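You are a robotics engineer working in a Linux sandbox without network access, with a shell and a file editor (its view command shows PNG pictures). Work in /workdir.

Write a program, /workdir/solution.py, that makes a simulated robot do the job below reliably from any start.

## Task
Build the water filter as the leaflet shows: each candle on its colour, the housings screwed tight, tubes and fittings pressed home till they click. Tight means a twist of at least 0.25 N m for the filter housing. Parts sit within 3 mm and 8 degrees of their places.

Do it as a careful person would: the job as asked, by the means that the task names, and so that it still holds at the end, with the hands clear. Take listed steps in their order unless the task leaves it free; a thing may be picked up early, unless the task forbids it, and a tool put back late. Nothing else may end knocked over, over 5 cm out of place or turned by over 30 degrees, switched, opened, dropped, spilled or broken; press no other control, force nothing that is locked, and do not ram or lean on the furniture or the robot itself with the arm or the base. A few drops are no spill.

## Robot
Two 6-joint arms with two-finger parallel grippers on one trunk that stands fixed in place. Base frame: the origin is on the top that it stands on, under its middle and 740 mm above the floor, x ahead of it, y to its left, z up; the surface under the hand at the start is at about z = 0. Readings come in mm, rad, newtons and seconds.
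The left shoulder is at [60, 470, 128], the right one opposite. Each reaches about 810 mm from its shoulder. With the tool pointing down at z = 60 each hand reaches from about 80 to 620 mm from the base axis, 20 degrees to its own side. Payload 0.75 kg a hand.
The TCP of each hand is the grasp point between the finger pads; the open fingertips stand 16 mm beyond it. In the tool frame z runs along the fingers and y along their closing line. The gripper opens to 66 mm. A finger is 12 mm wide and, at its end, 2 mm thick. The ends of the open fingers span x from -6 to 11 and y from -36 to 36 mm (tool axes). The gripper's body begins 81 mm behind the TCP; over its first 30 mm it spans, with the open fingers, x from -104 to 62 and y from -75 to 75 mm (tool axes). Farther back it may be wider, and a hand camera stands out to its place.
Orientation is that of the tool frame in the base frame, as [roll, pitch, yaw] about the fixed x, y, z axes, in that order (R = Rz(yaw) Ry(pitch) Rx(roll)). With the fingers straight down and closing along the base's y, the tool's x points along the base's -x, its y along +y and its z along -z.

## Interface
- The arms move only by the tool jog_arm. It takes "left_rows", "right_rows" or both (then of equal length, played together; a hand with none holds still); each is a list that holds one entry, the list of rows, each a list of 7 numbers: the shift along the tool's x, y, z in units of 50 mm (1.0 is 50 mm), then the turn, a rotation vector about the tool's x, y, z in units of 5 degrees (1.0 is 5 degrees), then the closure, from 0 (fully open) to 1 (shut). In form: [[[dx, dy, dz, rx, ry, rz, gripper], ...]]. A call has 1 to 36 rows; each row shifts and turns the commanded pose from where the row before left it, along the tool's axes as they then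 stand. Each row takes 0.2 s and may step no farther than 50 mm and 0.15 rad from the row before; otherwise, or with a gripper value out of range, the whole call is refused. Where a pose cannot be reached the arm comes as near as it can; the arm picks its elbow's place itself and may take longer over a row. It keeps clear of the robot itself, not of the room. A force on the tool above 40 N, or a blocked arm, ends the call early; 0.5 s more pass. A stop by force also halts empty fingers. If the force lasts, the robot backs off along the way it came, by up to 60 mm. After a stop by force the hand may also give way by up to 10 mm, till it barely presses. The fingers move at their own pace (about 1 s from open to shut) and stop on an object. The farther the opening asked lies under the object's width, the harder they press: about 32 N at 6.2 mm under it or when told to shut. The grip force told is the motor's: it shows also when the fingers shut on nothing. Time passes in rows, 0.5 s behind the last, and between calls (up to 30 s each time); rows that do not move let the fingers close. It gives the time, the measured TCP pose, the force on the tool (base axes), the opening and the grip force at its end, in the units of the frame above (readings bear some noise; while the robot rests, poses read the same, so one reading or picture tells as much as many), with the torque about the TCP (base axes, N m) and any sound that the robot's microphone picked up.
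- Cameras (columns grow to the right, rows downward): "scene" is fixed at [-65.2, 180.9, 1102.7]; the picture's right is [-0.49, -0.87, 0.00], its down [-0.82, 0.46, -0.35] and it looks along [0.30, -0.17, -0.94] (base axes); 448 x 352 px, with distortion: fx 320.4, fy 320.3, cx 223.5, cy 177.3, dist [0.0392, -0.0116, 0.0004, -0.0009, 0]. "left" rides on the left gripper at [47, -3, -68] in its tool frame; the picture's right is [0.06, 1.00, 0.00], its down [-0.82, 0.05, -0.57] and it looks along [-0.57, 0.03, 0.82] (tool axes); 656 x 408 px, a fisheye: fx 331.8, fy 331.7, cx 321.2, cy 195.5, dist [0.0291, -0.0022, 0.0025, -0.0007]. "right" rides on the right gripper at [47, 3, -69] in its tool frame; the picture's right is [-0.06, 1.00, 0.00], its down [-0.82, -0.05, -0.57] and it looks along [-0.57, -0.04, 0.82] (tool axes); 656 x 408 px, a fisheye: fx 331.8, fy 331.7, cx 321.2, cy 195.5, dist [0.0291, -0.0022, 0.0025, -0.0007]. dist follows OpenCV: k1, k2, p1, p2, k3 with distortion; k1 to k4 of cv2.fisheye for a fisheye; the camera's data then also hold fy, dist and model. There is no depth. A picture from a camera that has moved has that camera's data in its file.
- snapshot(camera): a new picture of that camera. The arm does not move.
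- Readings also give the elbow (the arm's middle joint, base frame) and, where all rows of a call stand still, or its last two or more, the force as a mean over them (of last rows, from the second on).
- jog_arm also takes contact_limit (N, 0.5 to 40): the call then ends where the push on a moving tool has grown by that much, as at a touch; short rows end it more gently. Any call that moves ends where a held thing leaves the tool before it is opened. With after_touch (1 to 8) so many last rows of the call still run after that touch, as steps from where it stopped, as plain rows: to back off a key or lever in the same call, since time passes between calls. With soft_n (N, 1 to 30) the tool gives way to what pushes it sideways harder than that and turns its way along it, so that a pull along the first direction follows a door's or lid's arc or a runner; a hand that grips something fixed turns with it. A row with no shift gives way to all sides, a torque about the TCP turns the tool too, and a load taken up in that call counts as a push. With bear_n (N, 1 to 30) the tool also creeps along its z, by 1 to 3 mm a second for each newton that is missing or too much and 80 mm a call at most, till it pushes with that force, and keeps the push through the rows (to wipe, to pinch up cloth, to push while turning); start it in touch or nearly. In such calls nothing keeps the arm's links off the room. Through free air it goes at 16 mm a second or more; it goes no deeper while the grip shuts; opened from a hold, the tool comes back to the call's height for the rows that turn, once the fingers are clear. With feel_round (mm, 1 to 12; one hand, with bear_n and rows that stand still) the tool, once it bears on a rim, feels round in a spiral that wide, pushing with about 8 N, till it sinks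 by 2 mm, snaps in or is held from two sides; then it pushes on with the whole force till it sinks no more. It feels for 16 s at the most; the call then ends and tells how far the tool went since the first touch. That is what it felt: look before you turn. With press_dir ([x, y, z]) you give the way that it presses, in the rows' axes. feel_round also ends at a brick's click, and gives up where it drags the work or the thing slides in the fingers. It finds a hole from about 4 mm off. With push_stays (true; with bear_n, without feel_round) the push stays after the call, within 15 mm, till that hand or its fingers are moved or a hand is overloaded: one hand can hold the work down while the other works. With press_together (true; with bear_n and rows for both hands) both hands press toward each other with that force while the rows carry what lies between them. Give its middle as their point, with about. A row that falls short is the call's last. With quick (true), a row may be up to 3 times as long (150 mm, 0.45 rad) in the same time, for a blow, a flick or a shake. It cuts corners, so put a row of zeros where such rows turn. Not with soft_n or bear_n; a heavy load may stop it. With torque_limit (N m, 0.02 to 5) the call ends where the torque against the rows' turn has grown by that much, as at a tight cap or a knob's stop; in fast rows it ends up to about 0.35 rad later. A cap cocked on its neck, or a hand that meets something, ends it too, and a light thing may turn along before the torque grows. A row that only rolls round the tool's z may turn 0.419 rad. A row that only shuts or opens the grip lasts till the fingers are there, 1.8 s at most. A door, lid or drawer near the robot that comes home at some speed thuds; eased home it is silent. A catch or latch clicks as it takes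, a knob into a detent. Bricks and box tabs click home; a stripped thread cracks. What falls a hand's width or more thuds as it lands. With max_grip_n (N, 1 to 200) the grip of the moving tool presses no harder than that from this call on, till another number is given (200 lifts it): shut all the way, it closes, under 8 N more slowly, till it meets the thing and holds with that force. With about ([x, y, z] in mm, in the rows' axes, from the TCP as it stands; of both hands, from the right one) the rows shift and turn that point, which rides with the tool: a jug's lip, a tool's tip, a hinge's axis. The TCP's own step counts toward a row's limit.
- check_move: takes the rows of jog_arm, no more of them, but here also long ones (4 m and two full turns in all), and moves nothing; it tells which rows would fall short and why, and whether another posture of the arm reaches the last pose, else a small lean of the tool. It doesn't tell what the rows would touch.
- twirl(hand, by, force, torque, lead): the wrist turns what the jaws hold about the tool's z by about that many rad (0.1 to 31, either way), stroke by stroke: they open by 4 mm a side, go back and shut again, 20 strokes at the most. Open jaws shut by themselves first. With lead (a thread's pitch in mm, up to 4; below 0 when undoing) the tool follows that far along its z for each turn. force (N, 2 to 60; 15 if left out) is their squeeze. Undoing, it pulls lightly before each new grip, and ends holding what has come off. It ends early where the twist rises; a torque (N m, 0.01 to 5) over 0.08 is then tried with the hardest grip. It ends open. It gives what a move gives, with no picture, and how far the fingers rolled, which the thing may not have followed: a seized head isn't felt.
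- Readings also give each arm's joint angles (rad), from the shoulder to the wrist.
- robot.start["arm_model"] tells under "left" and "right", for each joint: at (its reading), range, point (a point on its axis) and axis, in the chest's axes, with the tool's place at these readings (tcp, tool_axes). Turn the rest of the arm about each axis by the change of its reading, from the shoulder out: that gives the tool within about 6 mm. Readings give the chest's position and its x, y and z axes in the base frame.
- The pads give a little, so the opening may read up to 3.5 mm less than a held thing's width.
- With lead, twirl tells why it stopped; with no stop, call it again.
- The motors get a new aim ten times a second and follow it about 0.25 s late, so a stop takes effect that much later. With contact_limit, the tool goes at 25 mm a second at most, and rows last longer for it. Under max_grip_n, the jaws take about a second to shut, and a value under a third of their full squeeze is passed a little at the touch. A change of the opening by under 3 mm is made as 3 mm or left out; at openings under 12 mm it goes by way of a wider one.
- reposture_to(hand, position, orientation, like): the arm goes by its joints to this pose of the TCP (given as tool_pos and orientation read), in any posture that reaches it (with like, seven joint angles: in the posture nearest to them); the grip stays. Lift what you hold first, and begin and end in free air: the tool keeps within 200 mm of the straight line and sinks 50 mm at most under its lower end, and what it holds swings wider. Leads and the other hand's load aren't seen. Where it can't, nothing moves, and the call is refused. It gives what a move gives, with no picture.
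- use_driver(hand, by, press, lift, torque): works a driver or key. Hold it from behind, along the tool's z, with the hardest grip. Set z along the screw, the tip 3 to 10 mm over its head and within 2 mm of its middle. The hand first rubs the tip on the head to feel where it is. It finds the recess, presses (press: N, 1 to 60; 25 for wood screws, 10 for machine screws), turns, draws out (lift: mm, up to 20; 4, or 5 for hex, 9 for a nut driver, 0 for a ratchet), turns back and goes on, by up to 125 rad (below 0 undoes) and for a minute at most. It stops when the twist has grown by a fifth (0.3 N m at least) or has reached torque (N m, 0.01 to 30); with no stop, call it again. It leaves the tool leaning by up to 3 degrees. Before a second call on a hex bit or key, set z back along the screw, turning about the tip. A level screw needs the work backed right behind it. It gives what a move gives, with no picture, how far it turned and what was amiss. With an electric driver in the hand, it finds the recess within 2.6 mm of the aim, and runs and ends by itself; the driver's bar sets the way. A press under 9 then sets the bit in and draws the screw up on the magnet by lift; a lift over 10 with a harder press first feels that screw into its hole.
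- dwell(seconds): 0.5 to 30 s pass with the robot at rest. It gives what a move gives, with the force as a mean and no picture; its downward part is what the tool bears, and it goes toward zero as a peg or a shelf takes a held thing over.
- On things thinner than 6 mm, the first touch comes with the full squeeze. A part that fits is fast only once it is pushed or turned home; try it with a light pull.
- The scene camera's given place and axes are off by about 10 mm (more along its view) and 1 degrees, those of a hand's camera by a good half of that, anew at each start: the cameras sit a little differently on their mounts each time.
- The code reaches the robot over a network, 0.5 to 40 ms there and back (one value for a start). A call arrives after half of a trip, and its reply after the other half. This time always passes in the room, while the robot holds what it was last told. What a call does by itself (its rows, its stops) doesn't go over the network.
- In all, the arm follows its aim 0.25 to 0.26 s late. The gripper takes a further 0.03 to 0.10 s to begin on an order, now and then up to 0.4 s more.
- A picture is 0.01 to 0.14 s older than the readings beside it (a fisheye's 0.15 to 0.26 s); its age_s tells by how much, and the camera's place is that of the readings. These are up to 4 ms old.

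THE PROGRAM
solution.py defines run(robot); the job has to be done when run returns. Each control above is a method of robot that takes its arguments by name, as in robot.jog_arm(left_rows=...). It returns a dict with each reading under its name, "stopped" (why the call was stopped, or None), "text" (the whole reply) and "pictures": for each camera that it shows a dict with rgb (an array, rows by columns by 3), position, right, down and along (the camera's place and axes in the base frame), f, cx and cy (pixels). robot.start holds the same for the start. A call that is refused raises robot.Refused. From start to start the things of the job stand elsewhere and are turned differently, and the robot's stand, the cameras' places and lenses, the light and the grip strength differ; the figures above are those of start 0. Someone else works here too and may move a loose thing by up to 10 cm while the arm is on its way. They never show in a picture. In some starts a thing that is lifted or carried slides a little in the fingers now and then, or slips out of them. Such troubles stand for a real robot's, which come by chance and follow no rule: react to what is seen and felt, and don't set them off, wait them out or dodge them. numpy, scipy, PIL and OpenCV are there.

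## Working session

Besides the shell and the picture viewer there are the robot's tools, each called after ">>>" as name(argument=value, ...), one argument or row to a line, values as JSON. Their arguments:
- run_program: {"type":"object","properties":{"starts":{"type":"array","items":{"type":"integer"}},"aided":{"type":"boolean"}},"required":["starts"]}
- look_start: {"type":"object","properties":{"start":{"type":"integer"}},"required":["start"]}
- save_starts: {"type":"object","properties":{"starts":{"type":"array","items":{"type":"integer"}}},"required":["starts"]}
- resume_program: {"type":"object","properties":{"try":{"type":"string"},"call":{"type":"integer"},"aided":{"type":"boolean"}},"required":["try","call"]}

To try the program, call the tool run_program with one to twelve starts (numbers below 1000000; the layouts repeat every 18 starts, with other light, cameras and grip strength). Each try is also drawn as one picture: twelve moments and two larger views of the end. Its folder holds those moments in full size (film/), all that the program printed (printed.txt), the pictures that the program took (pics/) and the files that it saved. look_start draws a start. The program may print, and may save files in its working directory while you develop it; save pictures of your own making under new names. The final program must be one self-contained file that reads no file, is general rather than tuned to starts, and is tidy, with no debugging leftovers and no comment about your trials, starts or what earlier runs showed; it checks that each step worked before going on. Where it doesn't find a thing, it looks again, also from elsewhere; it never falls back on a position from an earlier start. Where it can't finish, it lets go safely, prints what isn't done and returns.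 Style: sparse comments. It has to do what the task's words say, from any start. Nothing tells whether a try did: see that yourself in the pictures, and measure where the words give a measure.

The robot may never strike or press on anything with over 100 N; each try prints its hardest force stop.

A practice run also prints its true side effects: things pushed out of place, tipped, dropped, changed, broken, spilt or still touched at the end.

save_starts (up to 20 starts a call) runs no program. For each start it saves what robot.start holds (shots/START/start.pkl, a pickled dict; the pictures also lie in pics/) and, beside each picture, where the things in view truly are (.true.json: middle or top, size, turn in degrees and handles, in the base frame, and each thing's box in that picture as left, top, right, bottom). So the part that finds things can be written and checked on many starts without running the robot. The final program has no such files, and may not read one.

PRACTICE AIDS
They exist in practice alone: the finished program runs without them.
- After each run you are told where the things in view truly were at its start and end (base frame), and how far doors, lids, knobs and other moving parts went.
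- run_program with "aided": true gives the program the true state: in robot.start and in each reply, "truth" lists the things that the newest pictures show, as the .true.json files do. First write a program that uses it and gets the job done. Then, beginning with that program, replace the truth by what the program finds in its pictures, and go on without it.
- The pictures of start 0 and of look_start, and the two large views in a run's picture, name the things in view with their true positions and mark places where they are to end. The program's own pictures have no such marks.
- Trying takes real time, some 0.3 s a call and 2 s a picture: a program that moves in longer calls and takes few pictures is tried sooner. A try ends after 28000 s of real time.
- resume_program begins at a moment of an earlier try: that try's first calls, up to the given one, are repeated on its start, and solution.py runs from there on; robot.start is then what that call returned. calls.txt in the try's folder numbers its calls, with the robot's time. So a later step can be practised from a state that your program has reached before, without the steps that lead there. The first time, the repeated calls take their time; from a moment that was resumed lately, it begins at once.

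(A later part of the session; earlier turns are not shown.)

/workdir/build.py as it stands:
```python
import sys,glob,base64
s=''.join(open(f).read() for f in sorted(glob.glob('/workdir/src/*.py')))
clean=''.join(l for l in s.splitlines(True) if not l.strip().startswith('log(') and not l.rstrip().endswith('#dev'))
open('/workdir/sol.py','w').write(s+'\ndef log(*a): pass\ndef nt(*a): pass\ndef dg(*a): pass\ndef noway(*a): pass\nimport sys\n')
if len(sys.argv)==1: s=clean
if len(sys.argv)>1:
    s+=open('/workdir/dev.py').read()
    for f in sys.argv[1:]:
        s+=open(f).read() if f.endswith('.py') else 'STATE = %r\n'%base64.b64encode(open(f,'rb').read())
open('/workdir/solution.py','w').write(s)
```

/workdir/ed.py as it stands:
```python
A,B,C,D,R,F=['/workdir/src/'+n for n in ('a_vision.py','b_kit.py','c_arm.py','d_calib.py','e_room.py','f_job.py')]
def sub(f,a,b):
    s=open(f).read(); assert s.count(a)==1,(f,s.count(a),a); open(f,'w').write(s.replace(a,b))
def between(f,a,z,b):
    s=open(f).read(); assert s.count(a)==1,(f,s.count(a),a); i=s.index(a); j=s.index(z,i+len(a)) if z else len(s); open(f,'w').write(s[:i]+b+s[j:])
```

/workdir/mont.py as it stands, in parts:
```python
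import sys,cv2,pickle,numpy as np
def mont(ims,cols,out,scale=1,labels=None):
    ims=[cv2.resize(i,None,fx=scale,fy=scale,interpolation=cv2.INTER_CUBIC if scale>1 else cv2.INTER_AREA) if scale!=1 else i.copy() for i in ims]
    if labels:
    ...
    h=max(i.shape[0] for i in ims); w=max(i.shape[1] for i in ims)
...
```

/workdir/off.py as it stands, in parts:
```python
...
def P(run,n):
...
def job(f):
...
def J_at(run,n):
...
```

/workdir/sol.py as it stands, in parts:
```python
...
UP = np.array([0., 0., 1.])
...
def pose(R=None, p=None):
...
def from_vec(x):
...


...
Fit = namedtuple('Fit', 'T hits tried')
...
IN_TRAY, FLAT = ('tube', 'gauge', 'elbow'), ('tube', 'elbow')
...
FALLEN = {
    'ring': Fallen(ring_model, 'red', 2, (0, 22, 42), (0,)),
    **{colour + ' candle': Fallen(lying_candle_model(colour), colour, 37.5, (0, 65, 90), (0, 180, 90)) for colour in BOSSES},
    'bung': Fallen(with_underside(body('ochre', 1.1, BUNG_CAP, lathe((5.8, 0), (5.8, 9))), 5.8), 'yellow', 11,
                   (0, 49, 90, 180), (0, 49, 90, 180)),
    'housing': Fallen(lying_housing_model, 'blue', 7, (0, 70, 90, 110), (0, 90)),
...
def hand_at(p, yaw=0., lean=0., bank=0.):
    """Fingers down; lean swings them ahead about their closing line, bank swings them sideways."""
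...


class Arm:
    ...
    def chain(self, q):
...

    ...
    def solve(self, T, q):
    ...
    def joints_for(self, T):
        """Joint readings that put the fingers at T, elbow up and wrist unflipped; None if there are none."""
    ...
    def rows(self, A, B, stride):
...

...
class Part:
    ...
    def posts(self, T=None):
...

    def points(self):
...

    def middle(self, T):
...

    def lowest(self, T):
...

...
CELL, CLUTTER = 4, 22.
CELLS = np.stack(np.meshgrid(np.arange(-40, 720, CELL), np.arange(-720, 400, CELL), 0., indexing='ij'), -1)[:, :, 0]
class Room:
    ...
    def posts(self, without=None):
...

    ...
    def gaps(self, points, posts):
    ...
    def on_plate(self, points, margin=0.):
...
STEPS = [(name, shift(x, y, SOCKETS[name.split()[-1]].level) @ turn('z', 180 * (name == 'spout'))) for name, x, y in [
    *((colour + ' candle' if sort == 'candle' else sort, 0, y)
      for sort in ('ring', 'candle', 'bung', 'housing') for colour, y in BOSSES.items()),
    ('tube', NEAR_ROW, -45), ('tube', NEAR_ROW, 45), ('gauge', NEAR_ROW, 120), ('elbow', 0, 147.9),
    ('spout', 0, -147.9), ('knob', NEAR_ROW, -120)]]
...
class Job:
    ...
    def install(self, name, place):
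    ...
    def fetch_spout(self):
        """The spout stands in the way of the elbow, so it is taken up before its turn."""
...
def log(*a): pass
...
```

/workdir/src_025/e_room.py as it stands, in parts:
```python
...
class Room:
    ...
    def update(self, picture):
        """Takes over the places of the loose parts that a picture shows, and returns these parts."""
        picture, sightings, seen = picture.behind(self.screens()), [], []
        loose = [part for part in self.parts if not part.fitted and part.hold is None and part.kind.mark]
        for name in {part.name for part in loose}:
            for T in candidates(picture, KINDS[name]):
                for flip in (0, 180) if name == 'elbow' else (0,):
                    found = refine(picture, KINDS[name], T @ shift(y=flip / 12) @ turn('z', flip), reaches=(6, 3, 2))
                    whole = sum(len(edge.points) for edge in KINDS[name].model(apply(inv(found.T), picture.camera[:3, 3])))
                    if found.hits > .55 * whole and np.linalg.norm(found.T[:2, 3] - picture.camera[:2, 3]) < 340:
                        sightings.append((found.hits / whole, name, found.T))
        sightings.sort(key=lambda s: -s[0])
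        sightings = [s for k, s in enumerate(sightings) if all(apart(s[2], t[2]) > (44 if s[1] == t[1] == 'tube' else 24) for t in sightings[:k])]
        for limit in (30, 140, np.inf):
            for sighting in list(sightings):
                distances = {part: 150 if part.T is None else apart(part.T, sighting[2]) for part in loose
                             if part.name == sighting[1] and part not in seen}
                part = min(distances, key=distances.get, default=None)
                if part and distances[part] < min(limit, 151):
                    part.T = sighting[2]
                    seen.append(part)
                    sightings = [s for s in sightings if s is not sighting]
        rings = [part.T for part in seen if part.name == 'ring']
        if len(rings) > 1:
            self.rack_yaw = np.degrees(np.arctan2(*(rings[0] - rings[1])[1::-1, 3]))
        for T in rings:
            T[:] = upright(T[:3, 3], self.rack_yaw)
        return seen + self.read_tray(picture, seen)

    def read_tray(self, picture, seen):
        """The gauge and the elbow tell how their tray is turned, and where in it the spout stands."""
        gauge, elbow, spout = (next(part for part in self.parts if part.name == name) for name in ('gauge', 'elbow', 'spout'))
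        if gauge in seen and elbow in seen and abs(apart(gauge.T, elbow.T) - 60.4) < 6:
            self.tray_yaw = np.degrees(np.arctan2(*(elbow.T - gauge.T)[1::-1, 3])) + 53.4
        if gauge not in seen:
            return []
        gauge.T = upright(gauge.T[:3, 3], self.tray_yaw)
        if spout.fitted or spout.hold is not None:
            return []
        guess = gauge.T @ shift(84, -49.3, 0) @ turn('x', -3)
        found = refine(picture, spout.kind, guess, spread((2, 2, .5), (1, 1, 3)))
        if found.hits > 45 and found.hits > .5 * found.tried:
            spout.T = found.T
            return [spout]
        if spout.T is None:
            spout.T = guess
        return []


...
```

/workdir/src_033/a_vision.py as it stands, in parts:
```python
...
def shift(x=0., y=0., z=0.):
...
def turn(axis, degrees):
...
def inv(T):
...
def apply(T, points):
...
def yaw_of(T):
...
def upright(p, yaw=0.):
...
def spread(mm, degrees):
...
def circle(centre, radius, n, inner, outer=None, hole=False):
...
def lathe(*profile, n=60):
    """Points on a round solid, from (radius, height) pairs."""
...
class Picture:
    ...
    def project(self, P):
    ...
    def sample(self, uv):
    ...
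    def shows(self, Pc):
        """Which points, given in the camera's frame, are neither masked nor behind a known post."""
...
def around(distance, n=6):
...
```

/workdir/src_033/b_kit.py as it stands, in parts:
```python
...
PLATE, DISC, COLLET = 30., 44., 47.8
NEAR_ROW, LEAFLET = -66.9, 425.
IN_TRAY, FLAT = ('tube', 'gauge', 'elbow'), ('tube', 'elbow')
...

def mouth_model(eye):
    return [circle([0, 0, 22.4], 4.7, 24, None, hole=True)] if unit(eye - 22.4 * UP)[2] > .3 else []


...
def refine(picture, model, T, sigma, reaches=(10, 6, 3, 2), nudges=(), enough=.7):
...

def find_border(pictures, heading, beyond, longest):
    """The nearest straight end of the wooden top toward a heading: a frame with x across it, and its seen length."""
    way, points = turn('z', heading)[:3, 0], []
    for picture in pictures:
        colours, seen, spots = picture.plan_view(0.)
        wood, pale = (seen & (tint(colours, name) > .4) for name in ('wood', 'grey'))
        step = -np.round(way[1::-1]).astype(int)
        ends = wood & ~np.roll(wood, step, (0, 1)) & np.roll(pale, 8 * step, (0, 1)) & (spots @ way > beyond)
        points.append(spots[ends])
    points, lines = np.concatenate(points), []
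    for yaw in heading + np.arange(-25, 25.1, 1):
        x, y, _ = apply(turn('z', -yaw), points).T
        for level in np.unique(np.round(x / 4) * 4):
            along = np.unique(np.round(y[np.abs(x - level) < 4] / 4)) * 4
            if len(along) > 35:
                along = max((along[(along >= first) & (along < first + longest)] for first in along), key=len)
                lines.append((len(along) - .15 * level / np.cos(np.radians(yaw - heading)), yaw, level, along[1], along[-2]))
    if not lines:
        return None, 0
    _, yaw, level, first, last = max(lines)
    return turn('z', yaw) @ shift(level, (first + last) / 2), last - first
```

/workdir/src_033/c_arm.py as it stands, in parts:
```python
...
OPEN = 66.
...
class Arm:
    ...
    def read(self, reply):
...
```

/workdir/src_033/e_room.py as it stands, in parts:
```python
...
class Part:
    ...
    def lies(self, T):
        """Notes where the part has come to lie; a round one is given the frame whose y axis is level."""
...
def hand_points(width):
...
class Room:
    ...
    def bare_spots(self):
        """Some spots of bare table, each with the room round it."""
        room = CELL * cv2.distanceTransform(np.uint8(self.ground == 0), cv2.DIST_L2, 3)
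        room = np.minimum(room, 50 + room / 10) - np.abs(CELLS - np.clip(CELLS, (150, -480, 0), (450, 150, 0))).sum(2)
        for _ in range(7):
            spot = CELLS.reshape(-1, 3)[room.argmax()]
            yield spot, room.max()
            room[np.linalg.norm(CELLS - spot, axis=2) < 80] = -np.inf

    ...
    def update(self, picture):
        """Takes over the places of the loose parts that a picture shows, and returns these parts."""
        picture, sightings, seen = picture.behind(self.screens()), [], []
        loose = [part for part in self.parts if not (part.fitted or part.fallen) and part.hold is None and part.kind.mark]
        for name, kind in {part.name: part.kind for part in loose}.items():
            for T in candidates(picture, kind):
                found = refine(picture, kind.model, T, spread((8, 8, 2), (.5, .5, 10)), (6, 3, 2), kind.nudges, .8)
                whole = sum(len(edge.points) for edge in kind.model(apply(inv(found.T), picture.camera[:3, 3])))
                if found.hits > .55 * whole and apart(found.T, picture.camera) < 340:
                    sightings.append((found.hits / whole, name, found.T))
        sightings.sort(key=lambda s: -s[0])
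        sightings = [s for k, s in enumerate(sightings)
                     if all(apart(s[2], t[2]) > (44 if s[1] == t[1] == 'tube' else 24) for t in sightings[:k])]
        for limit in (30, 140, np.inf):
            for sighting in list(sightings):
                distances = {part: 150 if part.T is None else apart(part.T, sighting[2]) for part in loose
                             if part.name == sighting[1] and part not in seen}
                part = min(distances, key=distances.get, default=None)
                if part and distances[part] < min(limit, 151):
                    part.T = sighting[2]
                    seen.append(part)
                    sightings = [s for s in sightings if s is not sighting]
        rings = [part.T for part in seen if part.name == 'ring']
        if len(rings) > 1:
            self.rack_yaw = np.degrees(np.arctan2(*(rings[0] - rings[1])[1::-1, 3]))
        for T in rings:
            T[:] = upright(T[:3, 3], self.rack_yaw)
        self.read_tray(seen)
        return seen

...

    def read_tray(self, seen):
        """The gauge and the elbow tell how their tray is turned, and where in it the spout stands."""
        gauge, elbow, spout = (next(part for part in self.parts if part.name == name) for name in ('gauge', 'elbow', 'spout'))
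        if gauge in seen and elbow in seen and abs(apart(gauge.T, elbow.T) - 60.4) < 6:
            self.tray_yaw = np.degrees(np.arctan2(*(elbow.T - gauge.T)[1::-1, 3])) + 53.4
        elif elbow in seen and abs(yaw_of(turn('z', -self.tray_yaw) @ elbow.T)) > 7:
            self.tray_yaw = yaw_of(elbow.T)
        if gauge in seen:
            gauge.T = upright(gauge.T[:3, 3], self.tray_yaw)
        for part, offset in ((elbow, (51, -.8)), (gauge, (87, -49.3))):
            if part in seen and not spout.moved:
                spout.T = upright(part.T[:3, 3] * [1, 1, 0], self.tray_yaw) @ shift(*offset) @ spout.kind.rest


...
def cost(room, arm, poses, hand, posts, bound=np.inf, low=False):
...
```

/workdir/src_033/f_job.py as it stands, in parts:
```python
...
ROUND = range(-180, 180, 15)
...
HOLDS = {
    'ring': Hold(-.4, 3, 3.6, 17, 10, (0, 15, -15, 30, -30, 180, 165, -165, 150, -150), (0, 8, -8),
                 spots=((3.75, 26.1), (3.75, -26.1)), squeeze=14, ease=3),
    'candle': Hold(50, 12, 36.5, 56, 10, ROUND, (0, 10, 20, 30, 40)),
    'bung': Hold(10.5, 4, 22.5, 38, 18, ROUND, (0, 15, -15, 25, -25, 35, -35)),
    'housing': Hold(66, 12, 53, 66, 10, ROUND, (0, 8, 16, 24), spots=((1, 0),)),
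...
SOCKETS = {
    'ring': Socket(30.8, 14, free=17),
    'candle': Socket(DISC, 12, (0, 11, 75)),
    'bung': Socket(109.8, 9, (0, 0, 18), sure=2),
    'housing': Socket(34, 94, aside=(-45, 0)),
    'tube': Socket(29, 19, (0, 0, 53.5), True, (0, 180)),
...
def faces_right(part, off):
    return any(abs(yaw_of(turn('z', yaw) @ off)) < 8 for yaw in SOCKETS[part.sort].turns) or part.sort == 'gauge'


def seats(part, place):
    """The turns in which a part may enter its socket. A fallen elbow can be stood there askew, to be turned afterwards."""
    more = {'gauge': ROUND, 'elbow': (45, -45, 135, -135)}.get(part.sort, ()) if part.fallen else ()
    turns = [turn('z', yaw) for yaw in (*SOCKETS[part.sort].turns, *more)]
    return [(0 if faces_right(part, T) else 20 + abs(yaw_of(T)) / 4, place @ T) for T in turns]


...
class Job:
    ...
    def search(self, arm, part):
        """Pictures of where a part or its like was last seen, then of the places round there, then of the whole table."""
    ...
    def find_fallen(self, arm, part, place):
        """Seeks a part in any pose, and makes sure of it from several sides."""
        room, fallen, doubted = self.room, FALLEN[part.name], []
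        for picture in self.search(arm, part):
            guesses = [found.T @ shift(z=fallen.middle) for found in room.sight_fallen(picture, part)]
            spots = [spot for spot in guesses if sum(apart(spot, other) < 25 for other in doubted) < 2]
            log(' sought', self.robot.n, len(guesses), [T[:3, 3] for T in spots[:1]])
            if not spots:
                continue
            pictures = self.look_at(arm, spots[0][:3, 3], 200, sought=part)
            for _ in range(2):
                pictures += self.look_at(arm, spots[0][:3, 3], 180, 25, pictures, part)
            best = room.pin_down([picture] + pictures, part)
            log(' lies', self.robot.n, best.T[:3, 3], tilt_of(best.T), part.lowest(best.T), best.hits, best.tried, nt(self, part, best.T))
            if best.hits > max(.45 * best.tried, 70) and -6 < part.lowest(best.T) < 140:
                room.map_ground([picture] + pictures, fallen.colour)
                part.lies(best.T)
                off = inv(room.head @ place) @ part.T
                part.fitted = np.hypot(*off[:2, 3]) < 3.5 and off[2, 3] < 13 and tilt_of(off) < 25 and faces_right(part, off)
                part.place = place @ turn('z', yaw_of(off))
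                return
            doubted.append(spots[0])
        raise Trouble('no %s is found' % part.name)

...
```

View /workdir/v/a.png

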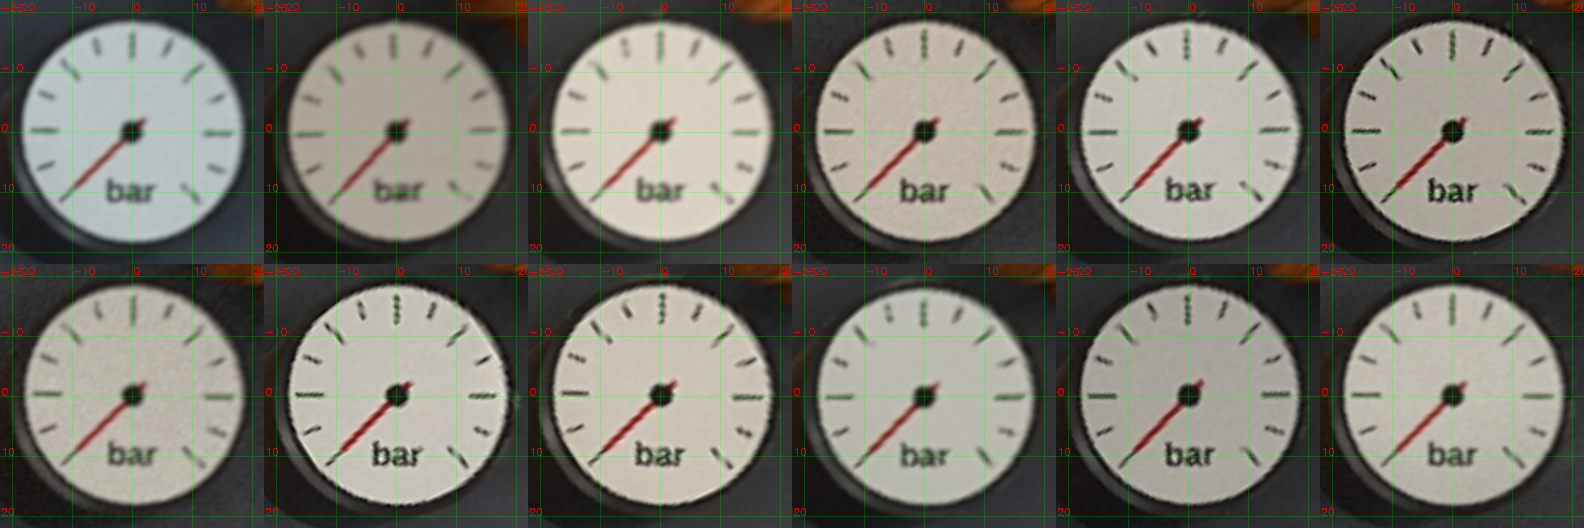

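```bash
cd /workdir && cat > nd.py <<'E'
from off import *
import re,sys
def dial(picture,T):
    spokes = lathe(*product(range(4, 13), [42]), n=360).reshape(-1, 360, 3)
    colours = picture.sample(picture.project(apply(inv(picture.camera) @ T, spokes))).mean(0)
    red=1-colours[:,1]/colours[:,0]
    red2=colours[:,0]-2*colours[:,1]
    return red.argmax()-135, red.max()-np.median(red), red2.argmax()-135,red2.max()-np.median(red2)
for run in sorted(glob.glob('runs/03[02]_start*')):
    txt=open(run+'/log.txt').read()
    m=re.search(r'===== gauge (\d+)(.*?)=====',txt,re.S)
    if not m: continue
    ns=[int(x) for x in re.findall(r' track (\d+)',m.group(2))][:2]
    ns=[n for n in sorted(int(f[-8:-4]) for f in glob.glob(run+'/p[0-9]*.pkl')) if int(m.group(1))<n<=ns[-1]]
    out=[]
    for n in ns:
        p=P(run[5:],n); J=J_at(run[5:],n); g=next(q for q in J.room.parts if q.name=='gauge')
        f=refine(p,gauge_model,g.T,spread((7,7,2),(.3,.3,.01)),(20,10,6,3,2),around(7),.5)
        t=[t for t in p.truth if 'gauge' in t['name']][0]
        T=upright(f.T[:3,3],t['yaw']+90)
        out.append('%4d %.2f %4d %.2f |'%dial(p,T))
    print(run[5:],*out)
E
python3 nd.py
```

```text
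030_start61   -1 0.28   -1 0.57 |   -2 0.56   -2 0.96 |   -1 0.69   -1 1.10 |
030_start62    0 0.20    0 0.50 |    0 0.44    0 0.90 |    0 0.62    0 1.02 |
030_start63   -2 0.27   -2 0.66 |   -2 0.59   -2 1.08 |   -2 0.75   -2 1.16 |
030_start64   -2 0.24   -2 0.55 |   -2 0.48   -2 0.90 |   -2 0.61   -2 1.00 |
030_start65   -1 0.27   -1 0.67 |    0 0.62    0 1.10 |    0 0.76    0 1.24 |
030_start66    0 0.22    0 0.61 |    0 0.41    0 0.88 |    0 0.59    0 1.06 |
030_start67   -2 0.22   -2 0.51 |   -2 0.49   -2 0.96 |   -2 0.66   -2 1.09 |
030_start68    1 0.23    1 0.60 |    1 0.46    1 0.94 |    1 0.65    1 1.16 |
030_start69    0 0.18    0 0.45 |    0 0.33    0 0.74 |    0 0.49    0 0.92 |
030_start70    0 0.20   -1 0.47 |    0 0.44    0 0.90 |    0 0.59    0 1.03 |
030_start71    0 0.22    0 0.51 |    1 0.43    1 0.85 |    0 0.61    0 1.05 |
030_start72    0 0.17    0 0.40 |    0 0.32    0 0.72 |    0 0.46    0 0.91 |
032_start85   -2 0.16   -2 0.46 |   -2 0.35   -2 0.77 |   -1 0.54   -1 0.95 |
032_start86    1 0.18    1 0.52 |    1 0.35    1 0.76 |    1 0.52    1 0.93 |
032_start87   -1 0.18   -1 0.45 |   -1 0.37   -1 0.78 |   -1 0.54   -1 0.97 |
032_start88    0 0.23   -1 0.53 |    0 0.50    0 0.99 |    0 0.69    0 1.18 |
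032_start89    0 0.24    0 0.55 |    0 0.51    0 0.95 |    0 0.67    0 1.08 |
032_start90   -1 0.29   -1 0.64 |    0 0.65    0 1.14 |    0 0.81    0 1.15 |
032_start91   -1 0.19   -1 0.58 |   -1 0.42   -1 0.95 |   -2 0.62   -2 1.17 |
032_start92    0 0.27    0 0.78 |   -1 0.59   -1 1.12 |   -1 0.75   -1 1.31 |
032_start93   -2 0.26   -2 0.64 |   -1 0.56   -1 1.10 |   -1 0.71   -1 1.25 |
032_start94    1 0.22    1 0.49 |    0 0.43    0 0.81 |    0 0.60    0 0.93 |
032_start95    0 0.26    0 0.61 |    1 0.57    1 1.08 |    1 0.77    1 1.23 |
032_start96    0 0.21    0 0.59 |   -1 0.48   -1 0.97 |    0 0.69   -1 1.19 |
```

```bash
cd /workdir && python3 - <<'E'
from ed import *
sub(B,'''def mouth_model(eye):''','''def read_dial(pictures, T):
    """The gauge's pose, turned about its stem as its red needle shows."""
    spokes = apply(T, lathe(*product(range(4, 13), [42]), n=360)).reshape(-1, 360, 3)
    red, green, _ = sum(picture.sample(picture.project(apply(inv(picture.camera), spokes))).mean(0) for picture in pictures).T
    return T @ turn('z', np.argmax(red / green) - NEEDLE)


def mouth_model(eye):''')
sub(B,'NEAR_ROW, LEAFLET = -66.9, 425.','NEAR_ROW, LEAFLET, NEEDLE = -66.9, 425., 135.')
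sub(R,'self.read_tray(seen)','self.read_tray(picture, seen)')
sub(R,'def read_tray(self, seen):','def read_tray(self, picture, seen):')
sub(R,'gauge.T = upright(gauge.T[:3, 3], self.tray_yaw)','gauge.T = read_dial([picture], gauge.T)')
sub(F,'''    return any(abs(yaw_of(turn('z', yaw) @ off)) < 8 for yaw in SOCKETS[part.sort].turns) or part.sort == 'gauge'
''','''    unread = part.sort == 'gauge' and part.model is not None
    return not unread and any(abs(yaw_of(turn('z', yaw) @ off)) < 6 for yaw in SOCKETS[part.sort].turns) or SOCKETS[part.sort].turns is ROUND
''')
E
grep -n "faces_right" src/*.py; cat fin.py; cat rs.py; cat ds.py
```

```text
src/f_job.py:62:def faces_right(part, off):
src/f_job.py:71:    return [(0 if faces_right(part, T) else 20 + abs(yaw_of(T)) / 4, place @ T) for T in turns]
src/f_job.py:238:                part.fitted = np.hypot(*off[:2, 3]) < 3.5 and off[2, 3] < 13 and tilt_of(off) < 25 and faces_right(part, off)
src/f_job.py:660:            if not faces_right(part, inv(place) @ part.place):
from idx import *
import sys
MID={'ring':32,'candle':81.5,'bung':119.5,'housing':84,'tube':57,'gauge':51,'elbow':51}
for run in sorted({k[0] for k in IDX if k[0].startswith(sys.argv[1])}):
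    last={}
    for k in sorted(k for k in IDX if k[0]==run):
        for t in IDX[k]['truth']:
            s=next((s for s in ('bung','ring','candle','housing','tube','gauge','elbow') if s in t['name']),None)
            if s and abs(np.mean(t['foot_top_z'])-MID[s])<9:
                key=next((q for q in last if q[0]==s and np.hypot(q[1]-t['centre'][0],q[2]-t['centre'][1])<30),(s,*t['centre'][:2])); last[key]=(k[1],t)
    print(run[9:],len(last),' '.join('%s@%d dz%.1f t%d'%(q[0],n,np.mean(t['foot_top_z'])-MID[q[0]],t['tilt']) for q,(n,t) in last.items() if abs(np.mean(t['foot_top_z'])-MID[q[0]])>1 or 3<t['tilt']<177))
import sys,glob,re
for d in sorted(glob.glob('runs/%s*'%sys.argv[1]),key=lambda d:int(d.split('start')[1])):
    L=open(d+'/log.txt').read(); out=[]
    for sec in L.split('===== ')[1:]:
        name=re.match(r'[a-z ]+',sec)[0].strip(); n=re.search(r'\d+',sec)[0]
        tr=re.findall(r'TROUBLE (\d+) (.*)',sec); fl='FAILED' in sec
        x={k:sec.count(' '+k+' ') for k in ('over','felt','nudge','AFTER')}
        bits=[]
        if x['over']>1: bits.append('over%d'%x['over'])
        if x['AFTER']>1: bits.append('go%d'%x['AFTER'])
        bits+=['%s:%s'%(a,b.replace('the ','').replace(name,'')[:22]) for a,b in tr]
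        if 'left the tool' in sec: bits.append('DROP')
        if fl: bits.append('**FAILED**')
        if 'Traceback' in sec: bits.append('TRACEBACK')
        if bits: out.append('%s@%s[%s]'%(name.split()[-1],n,' '.join(bits)))
    print(d.split('start')[1],' '.join(out))
import sys,glob,re,collections
S=collections.defaultdict(list); other=[]
for d in sorted(glob.glob('runs/%s*'%sys.argv[1]),key=lambda d:int(d.split('start')[1])):
    L=open(d+'/log.txt').read(); s=d.split('start')[1]
    for sec in L.split('===== ')[1:]:
        name=re.match(r'[a-z ]+',sec)[0].strip(); n=re.search(r'\d+',sec)[0]; fl='FAILED' in sec
        tr=[t.replace('the ','').replace(name,'').strip()[:14] for t in re.findall(r'TROUBLE \d+ (.*)',sec) if t!='dropped']
        tr=','.join('%s*%d'%kv if kv[1]>1 else kv[0] for kv in collections.Counter(tr).items())+' TB'*('Traceback' in sec)
        end=re.findall(r'STATE (\d+)',sec); c=int(end[0])-int(n) if end else 0
        if 'FORCED DROP' in sec or 'left the tool' in sec: S[name.split()[-1]].append((fl,'%s@%s'%(s,n)+('[%s]'%tr if tr else '')))
        elif fl or tr: other.append('%s %s@%s[%s]%s'%(name.split()[-1],s,n,tr,'FAIL'*fl))
for k,v in S.items(): print(k,'ok %d/%d'%(sum(not f for f,_ in v),len(v)),*[t for f,t in v if not f and '[' in t],'\n   FAIL',*[t for f,t in v if f])
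print('OTHER',*other)
```

```bash
cd /workdir && python3 - <<'E'
from ed import *
between(B,'def read_dial(','def mouth_model','')
sub(B,'''def find_border(''','''def read_dial(picture, T):
    """The gauge's pose, turned about its stem as its red needle shows."""
    seen = inv(picture.camera) @ refine(picture, gauge_model, T, spread(2, .01), (6, 3, 2)).T
    spokes = lathe(*product(range(4, 13), [42]), n=360).reshape(-1, 360, 3)
    red, green, _ = picture.sample(picture.project(apply(seen, spokes))).mean(0).T
    return T @ turn('z', np.argmax(red / (green + .01)) - NEEDLE)


def find_border(''')
sub(R,'read_dial([picture], gauge.T)','read_dial(picture, gauge.T)')
between(F,'def faces_right(','def seats(','''def faces_right(part, off):
    """Whether a part is turned as the leaflet shows; the dial of a gauge is read only while it stands."""
    turns, unread = SOCKETS[part.sort].turns, part.sort == 'gauge' and part.model is not None
    return turns is ROUND or not unread and any(abs(yaw_of(turn('z', yaw) @ off)) < 6 for yaw in turns)


''')
sub(F,'A fallen elbow can be stood there askew, to be turned afterwards.','A fallen fitting can be stood there askew, to be turned afterwards.')
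sub(F,'''                part.lies(best.T)
''','''                part.lies(best.T)
                if part.sort == 'gauge' and part.model is None:
                    part.T = read_dial((pictures + [picture])[0], part.T)
''')
E
python3 build.py exp.py; python3 ds.py 031; python3 ds.py 032;  python3 rs.py 032
```

```text
ring ok 16/17 73@360[is not in fing*2] 74@61[is not in fing*3] 76@125[hand does not ] 77@187[is not in fing] 79@125[is not in fing*4] 80@147[right arm was ,is not in fing*3] 82@61[is not in fing] 83@61[is not in fing*4] 
   FAIL 73@115[hand does not *4,is not in fing*2,right arm was *2,is not where i]
candle ok 7/10 80@646[right arm was ] 
   FAIL 73@592[no  is found] 77@416[cannot be reac*9] 80@351[no  is found*2]
bung ok 12/15 77@591[cannot be reac*2] 79@711[is not in fing] 82@445[hand does not *3] 83@751[head is not wh*2] 
   FAIL 77@779 80@841 84@268[no  is found*4]
tube ok 10/11 74@1109[is not in fing] 75@848[is not where i] 83@1397[hand does not ] 
   FAIL 84@943[hand does not *9]
gauge ok 5/8 83@1556[does not go in,sits badly in ] 
   FAIL 74@1305[no  is found*3] 77@1601[no  is found*2] 84@1220[no  is found*3]
knob ok 8/9 76@1245[right arm was ] 78@989[right arm was *2] 82@1404[is not where i,right arm was ,hand does not ] 
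   FAIL 80@2001[cannot be reac*9]
housing ok 8/8 74@707[hand does not *3] 
   FAIL
elbow ok 0/9 
   FAIL 74@1603[cannot be reac*9] 75@1059[left arm was s,sits badly in *3,hand does not ] 76@955[sits badly in *2,is not in fing*6] 77@1898[hand does not ,does not go in,no  is found] 79@1281[cannot be reac*9] 80@1714[sits badly in ,hand does not ] 81@903[is not where i,hand does not ,sits badly in ,there is no cl*9] 82@1109[sits badly in ,is not in fing] 83@1897[hand does not *2,has missed its,sits badly in ,no  is found*2]
OTHER bung 73@1000[hand does not ]FAIL bung 73@1276[is not in fing,hand does not ,cannot be reac*8]FAIL spout 74@1776[is not in fing*16,is not where i*2]FAIL housing 78@496[does not come ] tube 79@1162[hand does not ] spout 79@1450[is not in fing*13,is not where i*6]FAIL bung 80@781[cannot be reac*4] candle 83@379[head is not wh*4] candle 83@546[head is not wh*2] housing 83@933[head is not wh*9]FAIL
candle ok 1/1 93@267[right arm was ,hand does not *4,cannot be reac] 
   FAIL
OTHER knob 85@1010[is not where i] bung 87@414[is not in fing,hand does not ]FAIL housing 89@457[is not where i] housing 95@390[does not get d]
85 ring@61[go8] ring@252[go4] knob@1010[over2 1016: is not where it was]
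86 ring@94[go2] ring@147[go3]
87 ring@61[go2] ring@149[go2] bung@414[425: is not in fingers 449:hand does not get to  **FAILED**]
88 ring@98[go2]
89 housing@457[463: is not where it was]
90 ring@126[go2]
91 ring@100[go2]
92 ring@122[go3]
93 ring@126[go3] candle@267[282:right arm was stopped  304:hand does not get to  326:hand does not get to  348:hand does not get to  363: cannot be reached 385:hand does not get to  DROP]
94 ring@131[go2]
95 bung@307[over2] housing@390[over2 425: does not get down to ]
96 ring@61[go4] tube@692[over2]
```

```bash
cd /workdir && cat > rl.py <<'E'
import sys,random,collections,time,re
from off import *
import sol
class Pic:
    n=0; camera=np.eye(4)
    def behind(s,p): return s
def jog(a,rows,**o):
    T=a.chain(a.q)[0]; J.robot.n+=1
    for r in rows: T=T@from_vec(np.array(r[:6])*spread(50,5))
    q=a.solve(T,getattr(a,'want',a.q)); a.q=a.want=q
    p=J.loads[a]; a.width=max(66*(1-rows[-1][6]),p.width if p else 53 if sys._getframe(2).f_code.co_name=='screw' else 0)
    a.force=np.zeros(3); a.torque=np.array([0,0,1]); a.reply={'stopped':'x' if 'torque_limit' in o else None,a.side+'_finger_force':0}
    if sys._getframe(1).f_code.co_name=='bear': a.heard+='snap'
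    return a.reply
dr=Arm.drive
def drive(a,goals,*x,**k): a.want=goals[-1]; a.slack=0*a.slack; return dr(a,goals,*x,**k)
sol.PLAY=0*sol.PLAY
Arm.jog=jog; Arm.drive=drive; Arm.look=lambda a:Pic(); Arm.may_go=lambda a,T:True
sol.refine=lambda p,m,T,*a,**k: Fit(T,100,120)
sol.read_dial=lambda p,T: PART.truly
lg=Job.let_go
def let_go(s,a): p=s.loads[a]; lg(s,a); p.truly=p.T@p.rel
Job.let_go=let_go
gr=Job.grasp
def grasp(s,a,p,w): p.rel=inv(p.T)@p.truly; gr(s,a,p,w)
Job.grasp=grasp
OUT=[]
def log(*a):
    if a[0]==' TROUBLE': OUT.append('!'+str(a[2])[-18:])
    if a[0]==' relay?': OUT.append('d%.0f/r%.0f'%a[1:3])
    if a[0]==' plan': OUT.append('%s%d'%(a[1][0].upper(),a[2]))
    if a[0]==' lay': OUT.append('lay(%d,%d t%.0f)'%(*a[2][:2],a[3]))
sol.log=log; sol.dg=dg
RUNS=[r[5:] for r in sorted(glob.glob('runs/03[02]_start*')) if r[-2:] not in('63','87')]
def setup(sort,seed):
    global J,PART
    random.seed(seed); run=random.choice(RUNS)
    k=random.choice([i for i,(n,_) in enumerate(STEPS) if n.split()[-1]==sort]); name,place=STEPS[k]
    J=job(sorted(glob.glob(f'runs/{run}/s[0-9]*.pkl'))[k]); R=J.room; J.robot.Refused=KeyboardInterrupt
    R.update=lambda p:R.parts; R.map_ground=lambda *a:None
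    for a in (J.right,J.left): a.q=a.joints_for(hand_at([280,np.sign(a.points[0,1])*400,260])); a.heard=''; a.closure=0.
    for p in R.parts:
        p.truly=p.T
        if p.source is not None and p.sort in('candle','housing'): R.ground[np.linalg.norm(CELLS-p.source[:3,3],axis=2)<55]=0
    if sort=='elbow': J.fetch_spout()
    ps=[p for p in R.parts if p.name==name and not p.done]
    if name!='bung': ps.sort(key=lambda p:np.inf if p.T is None else np.linalg.norm(p.T[:3,3]-J.right.points[1]))
    part=PART=ps[0]
    if part.T is None: return
    if part.sort in('candle','housing','knob'): R.ground[np.linalg.norm(CELLS-part.T[:3,3],axis=2)<50]=0
    R.ground.flat[R.on_plate(CELLS.reshape(-1,3))]=30
    for _ in range(500):
        u=random.random(); p=(u*part.T+(1-u)*R.head@place)[:3,3]*[1,1,0]+[random.gauss(0,40),random.gauss(0,40),0]
        T=turn('z',random.uniform(0,360))@turn('y',random.choice([t for t in FALLEN[name].rests if t%180 or t and sort!='candle'] or [0]))@turn('z',random.choice((0,180)) if sort in FLAT else random.uniform(0,360))
        on=R.on_plate(p); T=pose(p=p+30*on*UP-[*part.middle(T)[:2,3],part.lowest(T)])@T; pts=apply(T,part.points())
        g=R.ground[tuple(np.round((pts-CELLS[0,0])[:,:2]/CELL).astype(int).T)]
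        if R.gaps(pts,R.posts(part)).min()>2 and (g==30*on).mean()>.9 and R.gaps(pts.mean(0)[None],R.posts(part))[0]>8: break
    else: return
    part.source=part.T; part.T=part.truly=T; part.lost=part.moved=True; part.tried=[np.eye(4)]
    R.sight_fallen=lambda p,part:[Fit(part.truly,100,120)]; R.pin_down=lambda ps,part:Fit(part.truly,100,120)
    OUT[:]=[]
    return J,part,name,place,run,p
if __name__=='__main__':
  for sort in sys.argv[1].split(','):
    for seed in range(int(sys.argv[2]),int(sys.argv[3])):
        s=setup(sort,seed)
        if not s: continue
        J,part,name,place,run,p=s; t=time.time(); ps=J.persist; J.persist=lambda a,b,n=5:ps(a,b,min(n,12))
        try: J.install(name,place); r='ok'
        except Trouble: r='FAIL'
        o=[x for i,x in enumerate(OUT) if x not in OUT[max(i-3,0):i]]
        print(sort,seed,run[-2:],'(%d,%d)'%tuple(p[:2]),r,part.relays,'%ds'%(time.time()-t),*o[:14],flush=True)
E
(timeout 560 python3 rl.py candle 0 14 > o1.txt 2>&1 &) ; timeout 560 python3 rl.py gauge,elbow 0 7 > o2.txt 2>&1; sleep 2; cat o1.txt o2.txt
```

```text
candle 0 86 (390,10) ok 1 14s dinf/r73 R73 lay(201,-478 t90) R18
candle 1 66 (396,-85) ok 3 46s dinf/r123 R123 lay(429,43 t90) d204/r119 R119 R204
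candle 2 62 (389,-133) ok 1 11s dinf/r116 R116 lay(164,-4 t90) R46
candle 3 69 (390,-57) ok 1 12s dinf/r71 R71 lay(121,74 t90) R14
candle 4 69 (308,-148) ok 1 12s d285/r66 R66 lay(151,52 t180) R2
candle 5 94 (382,-115) ok 1 11s dinf/r81 R81 lay(140,67 t90) R20
candle 6 93 (372,-106) ok 1 13s d305/r70 R70 lay(110,-12 t90) R16
candle 7 72 (423,-63) ok 1 11s dinf/r124 R124 lay(114,28 t90) R18
candle 8 69 (497,47) ok 1 11s dinf/r66 R66 lay(151,52 t180) R2
gauge 0 86 (273,41) ok 0 12s L39 R5
gauge 1 66 (189,-7) ok 0 11s R31 L5
gauge 2 62 (162,160) ok 1 13s d163/r92 R92 lay(395,79 t90) R41 R6
gauge 3 69 (272,23) ok 1 19s dinf/r58 L58 lay(156,117 t58) L32 R5
gauge 4 69 (240,23) ok 1 19s dinf/r57 L57 lay(156,117 t58) L32 R6
gauge 5 94 (281,41) ok 1 20s d66/r57 L57 lay(128,101 t58) L29 L5
gauge 6 93 (244,20) ok 0 7s R45 R6
elbow 0 86 (370,26) ok 1 5s dinf/r67 L67 lay(456,143 t90) L49 L8
elbow 1 66 (363,-18) ok 1 3s dinf/r232 L232 lay(433,122 t90) L51 L11
elbow 2 62 (243,-1) ok 1 4s d156/r75 L75 lay(459,158 t90) L51 L8
elbow 3 69 (323,58) ok 1 4s d154/r70 L70 lay(152,121 t90) L50 L8
elbow 4 69 (384,46) ok 0 1s L51
elbow 5 94 (378,-18) ok 1 3s dinf/r96 L96 lay(123,121 t90) L53 L8
elbow 6 93 (296,11) ok 1 3s dinf/r74 L74 lay(472,63 t90) L53 L8
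```

```bash
cd /workdir && cat > gm.py <<'E'
import rl
from rl import *
ims=[]
for sort,seed in [a.split(':') for a in sys.argv[1:]]:
    J,part,name,place,run,p=setup(sort,int(seed)); R=J.room
    im=cv2.resize(cv2.cvtColor(np.uint8(255-R.ground*7),cv2.COLOR_GRAY2BGR)[::-1,::-1].copy(),None,fx=2,fy=2,interpolation=0)
    def uv(s): c=(np.array(s[:2])-CELLS[0,0,:2])/CELL*2; return int(im.shape[1]-c[1]),int(im.shape[0]-c[0])
    for q in R.posts(part): cv2.circle(im,uv(q),int(q[2]/2),(255,0,0),1)
    hand, posts=hand_points(min(HOLDS[part.sort].opening + 10, OPEN)), R.posts(part)
    def efforts(arm, spot, lean):
        poses = [hand_at(spot + 20 * UP, yaw, lean) for yaw in range(0, 360, 36)]
        return np.minimum([cost(R, arm, [T, T @ shift(z=-50)], hand, posts, 200, True) for T in poses], 200)
    for s,r in R.bare_spots():
        e=np.sort(efforts(J.right,s,45)); cv2.circle(im,uv(s),3,(0,0,255),-1); cv2.putText(im,'%d %d'%(r,e[:4].mean()),uv(s),0,.4,(0,0,255))
        print(run,s,round(r),e[:5].round(),efforts(J.right,s,25).min().round())
    ims.append(im)
mont(ims,3,'v/a.png')
E
python3 gm.py candle:1 candle:0 candle:2
```

```text
030_start66 [436. 148.   0.] 61 [136. 200. 200. 200. 200.] 200.0
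030_start66 [412. -88.   0.] 56 [200. 200. 200. 200. 200.] 20.0
030_start66 [392.  44.   0.] 56 [ 76. 200. 200. 200. 200.] 1.0
030_start66 [168. -32.   0.] 43 [200. 200. 200. 200. 200.] 2.0
030_start66 [360. 120.   0.] 34 [164. 188. 200. 200. 200.] 187.0
030_start66 [ 200. -400.    0.] 32 [100. 102. 200. 200. 200.] 15.0
030_start66 [ 184. -136.    0.] 31 [153. 200. 200. 200. 200.] 3.0
032_start86 [432. 148.   0.] 61 [  7. 200. 200. 200. 200.] 200.0
032_start86 [416.  56.   0.] 59 [ 10. 139. 188. 200. 200.] 3.0
032_start86 [ 232. -456.    0.] 57 [  7.  23.  30.  37. 200.] 5.0
032_start86 [412. -24.   0.] 56 [200. 200. 200. 200. 200.] 2.0
032_start86 [152. -44.   0.] 56 [161. 200. 200. 200. 200.] 2.0
032_start86 [ 400. -104.    0.] 50 [200. 200. 200. 200. 200.] 193.0
032_start86 [352. 148.   0.] 39 [160. 200. 200. 200. 200.] 200.0
030_start62 [448. 148.   0.] 60 [200. 200. 200. 200. 200.] 200.0
030_start62 [368. 148.   0.] 51 [200. 200. 200. 200. 200.] 200.0
030_start62 [428.  -4.   0.] 50 [200. 200. 200. 200. 200.] 149.0
030_start62 [ 408. -128.    0.] 50 [173. 200. 200. 200. 200.] 200.0
030_start62 [344.  32.   0.] 48 [114. 157. 200. 200. 200.] 2.0
030_start62 [176. -40.   0.] 44 [118. 153. 154. 181. 200.] 1.0
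030_start62 [ 192. -404.    0.] 37 [105. 141. 161. 200. 200.] 7.0
```

View /workdir/v/a.png

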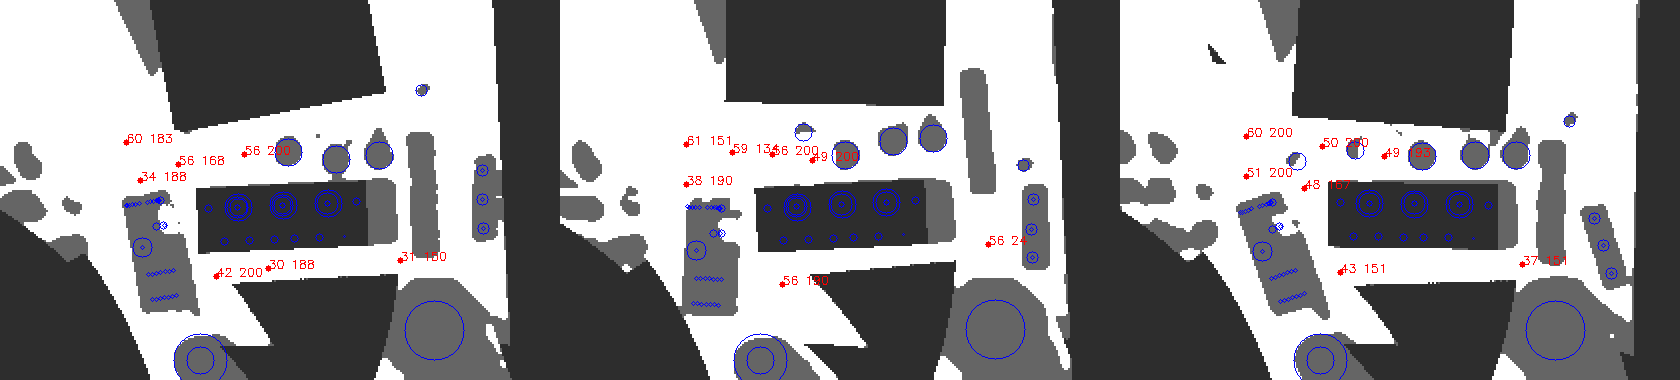

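```bash
cd /workdir && cat src/d_calib.py | sed -n 50,94p; python3 - <<'E'
from ed import *
sub(R,'np.clip(CELLS, (150, -480, 0), (450, 150, 0))','np.clip(CELLS, (100, -480, 0), (450, 150, 0))')
sub('/workdir/rl.py',"    if sort=='elbow': J.fetch_spout()\n","    R.ground[(R.ground==30)&(CELLS[...,0]<200)&(CELLS[...,1]>-310)&(CELLS[...,1]<0)&(np.linalg.norm(CELLS,axis=2)>60)]=0\n    if sort=='elbow': J.fetch_spout()\n")
E
python3 build.py exp.py; (timeout 560 python3 rl.py candle,housing 0 12 > o1.txt 2>&1 &) ; timeout 560 python3 rl.py bung,knob,tube 0 9 > o2.txt 2>&1; sleep 2; cat o1.txt o2.txt
```

```text
             ((-10, 190, 205), -85, 0, 0)],
}


def calibrate(arm, head=None):
    """Looks at the head and the fingers from several sides to learn the camera's mount and the joints' offsets."""
    known = head is not None
    if not known:
        for spot in ((280, -170, 240), (280, -260, 240), (260, -80, 240), (210, -170, 260), (350, -170, 240)):
            arm.move(hand_at(spot), wait=1)
            found = find_head(arm.look(masked=False))
            if found.hits > 150:
                head = upright(found.T[:3, 3] * [1, 1, 0], yaw_of(found.T))
                break
        else:
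            raise Trouble('the filter head is not found')
    pictures = []
    for k, (spot, *angles) in enumerate(SURVEYS[arm.side]):
        T = head @ hand_at(spot, *angles)
        while arm.joints_for(T) is None and np.linalg.norm(T[:3, 3] - arm.points[1]) > 400:
            T = pose(p=10 * unit((arm.points[1] - T[:3, 3]) * [1, 1, 0])) @ T
        arm.closure = (0., .45, 0., .3, 0., .15)[k]
        arm.move(T, wait=2)
        pictures.append(arm.look(masked=False))
    arm.cast = np.median([picture.cast for picture in pictures], 0)
    fit_mount(arm, pictures)
    for picture in pictures:
        picture.mount = arm.mount
        picture.mask_fingers()
    for _ in range(2):
        sightings = []
        for picture in pictures:
            picture.tool = arm.true_pose(picture.q)
            view = [(picture, picture.camera, head_model)]
            found = fit(view, head, spread(20, 6), (20, 12, 6, 3, 2))
            if found.hits < .6 * found.tried:
                found = max(found, find_head(picture), key=lambda f: f.hits)
            if found.hits > max(110, .5 * found.tried):
                sightings.append((picture.q, inv(picture.camera) @ found.T))
                head = fit_joints(arm, sightings, head, known)
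        if len(sightings) == len(pictures):
            break
    if len(sightings) < 3:
        raise Trouble('the %s arm could not be calibrated' % arm.side)
    return head
candle 0 86 (390,10) ok 1 28s dinf/r72 R72 lay(69,-254 t90) R16
candle 1 66 (396,-85) ok 1 23s dinf/r76 R76 lay(130,-165 t90) R14
candle 2 62 (389,-133) ok 1 20s dinf/r75 R75 lay(154,-153 t90) R17
candle 3 69 (390,-57) ok 1 14s dinf/r68 R68 lay(77,-158 t90) R16
candle 4 69 (308,-148) ok 1 13s d285/r60 R60 lay(107,-136 t180) R1
candle 5 94 (382,-115) ok 1 12s dinf/r75 R75 lay(100,-228 t180) R1
candle 6 93 (372,-106) ok 1 20s d305/r68 R68 lay(130,-226 t90) R14
candle 7 72 (423,-63) ok 1 14s dinf/r119 R119 lay(69,-210 t90) R15
candle 8 69 (497,47) ok 1 11s dinf/r65 R65 lay(107,-136 t180) R1
candle 9 89 (391,-126) ok 1 12s dinf/r86 R86 lay(77,-101 t90) R15
candle 10 93 (347,-147) ok 1 16s d171/r78 R78 lay(130,-226 t90) R14
candle 11 89 (398,-81) ok 1 13s dinf/r69 R69 lay(77,-101 t90) R15
housing 0 86 (451,-275) ok 0 1s R0
housing 1 66 (434,-194) ok 0 5s R15
housing 2 62 (525,-440) ok 0 1s R1
housing 3 69 (437,-181) ok 0 1s R27
housing 4 69 (484,-430) ok 1 12s dinf/r69 R69 lay(67,-165 t90) R16
housing 5 94 (418,-297) ok 1 17s d368/r68 R68 lay(140,-257 t90) R14
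housing 6 93 (340,-411) ok 0 4s R17
housing 7 72 (423,-113) ok 0 1s R1
housing 8 69 (448,-260) ok 1 11s dinf/r70 R70 lay(67,-165 t90) R16
housing 9 89 (398,-303) ok 0 4s R13
bung 0 86 (281,-312) ok 1 16s dinf/r73 R73 lay(91,-225 t90) R26
bung 1 66 (404,-489) ok 0 5s R17
bung 2 62 (312,-532) ok 0 2s R32
bung 3 69 (270,-526) ok 2 37s dinf/r93 R93 lay(107,-136 t180) dinf/r71 R71 lay(116,-129 t90) R23
bung 4 69 (325,-231) ok 2 22s dinf/r263 R263 lay(107,-136 t180) dinf/r71 R71 lay(116,-129 t90) R19
bung 5 94 (335,-555) ok 1 10s dinf/r75 R75 lay(91,-221 t90) R23
bung 6 93 (237,-459) ok 0 4s R22
bung 7 72 (381,-312) ok 1 11s dinf/r352 R352 lay(100,-188 t0) R12
bung 8 69 (310,-505) ok 0 6s R9
knob 0 86 (400,-497) ok 1 9s dinf/r68 R68 lay(109,-232 t90) R12
knob 1 66 (450,-493) ok 1 8s dinf/r75 R75 lay(92,-182 t90) R14
knob 2 62 (386,-404) ok 2 18s dinf/r92 R92 lay(124,-176 t180) dinf/r80 R80 lay(92,-250 t90) R17
knob 3 69 (425,-519) ok 1 8s dinf/r74 R74 lay(92,-214 t90) R14
knob 4 69 (350,-515) ok 2 17s dinf/r93 R93 lay(100,-220 t180) dinf/r71 R71 lay(92,-214 t90) R14
knob 5 94 (467,-498) ok 1 10s dinf/r70 R70 lay(109,-228 t90) R13
knob 6 93 (281,-463) ok 2 19s dinf/r93 R93 lay(404,-384 t180) dinf/r70 R70 lay(401,-374 t90) R17
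knob 7 72 (427,-329) ok 1 9s d286/r69 R69 lay(107,-193 t90) R14
knob 8 69 (486,-525) ok 1 9s dinf/r70 R70 lay(107,-225 t90) R13
tube 0 86 (140,-81) ok 1 5s d102/r69 R69 lay(65,-256 t90) R21
tube 1 66 (169,-140) ok 1 5s dinf/r67 R67 lay(65,-163 t90) R20
tube 2 62 (129,-91) ok 0 1s R24
tube 3 69 (290,34) ok 1 5s d166/r69 R69 lay(142,-111 t90) R21
tube 4 69 (299,37) ok 1 5s d135/r77 R77 lay(142,-111 t90) R21
tube 5 94 (240,34) ok 1 4s d234/r71 L71 lay(93,68 t90) R22
tube 6 93 (216,18) ok 1 5s d151/r69 R69 lay(374,-263 t90) R19
tube 7 72 (183,-44) ok 1 5s dinf/r66 R66 lay(65,-163 t90) R20
tube 8 69 (363,15) ok 0 1s R24
```

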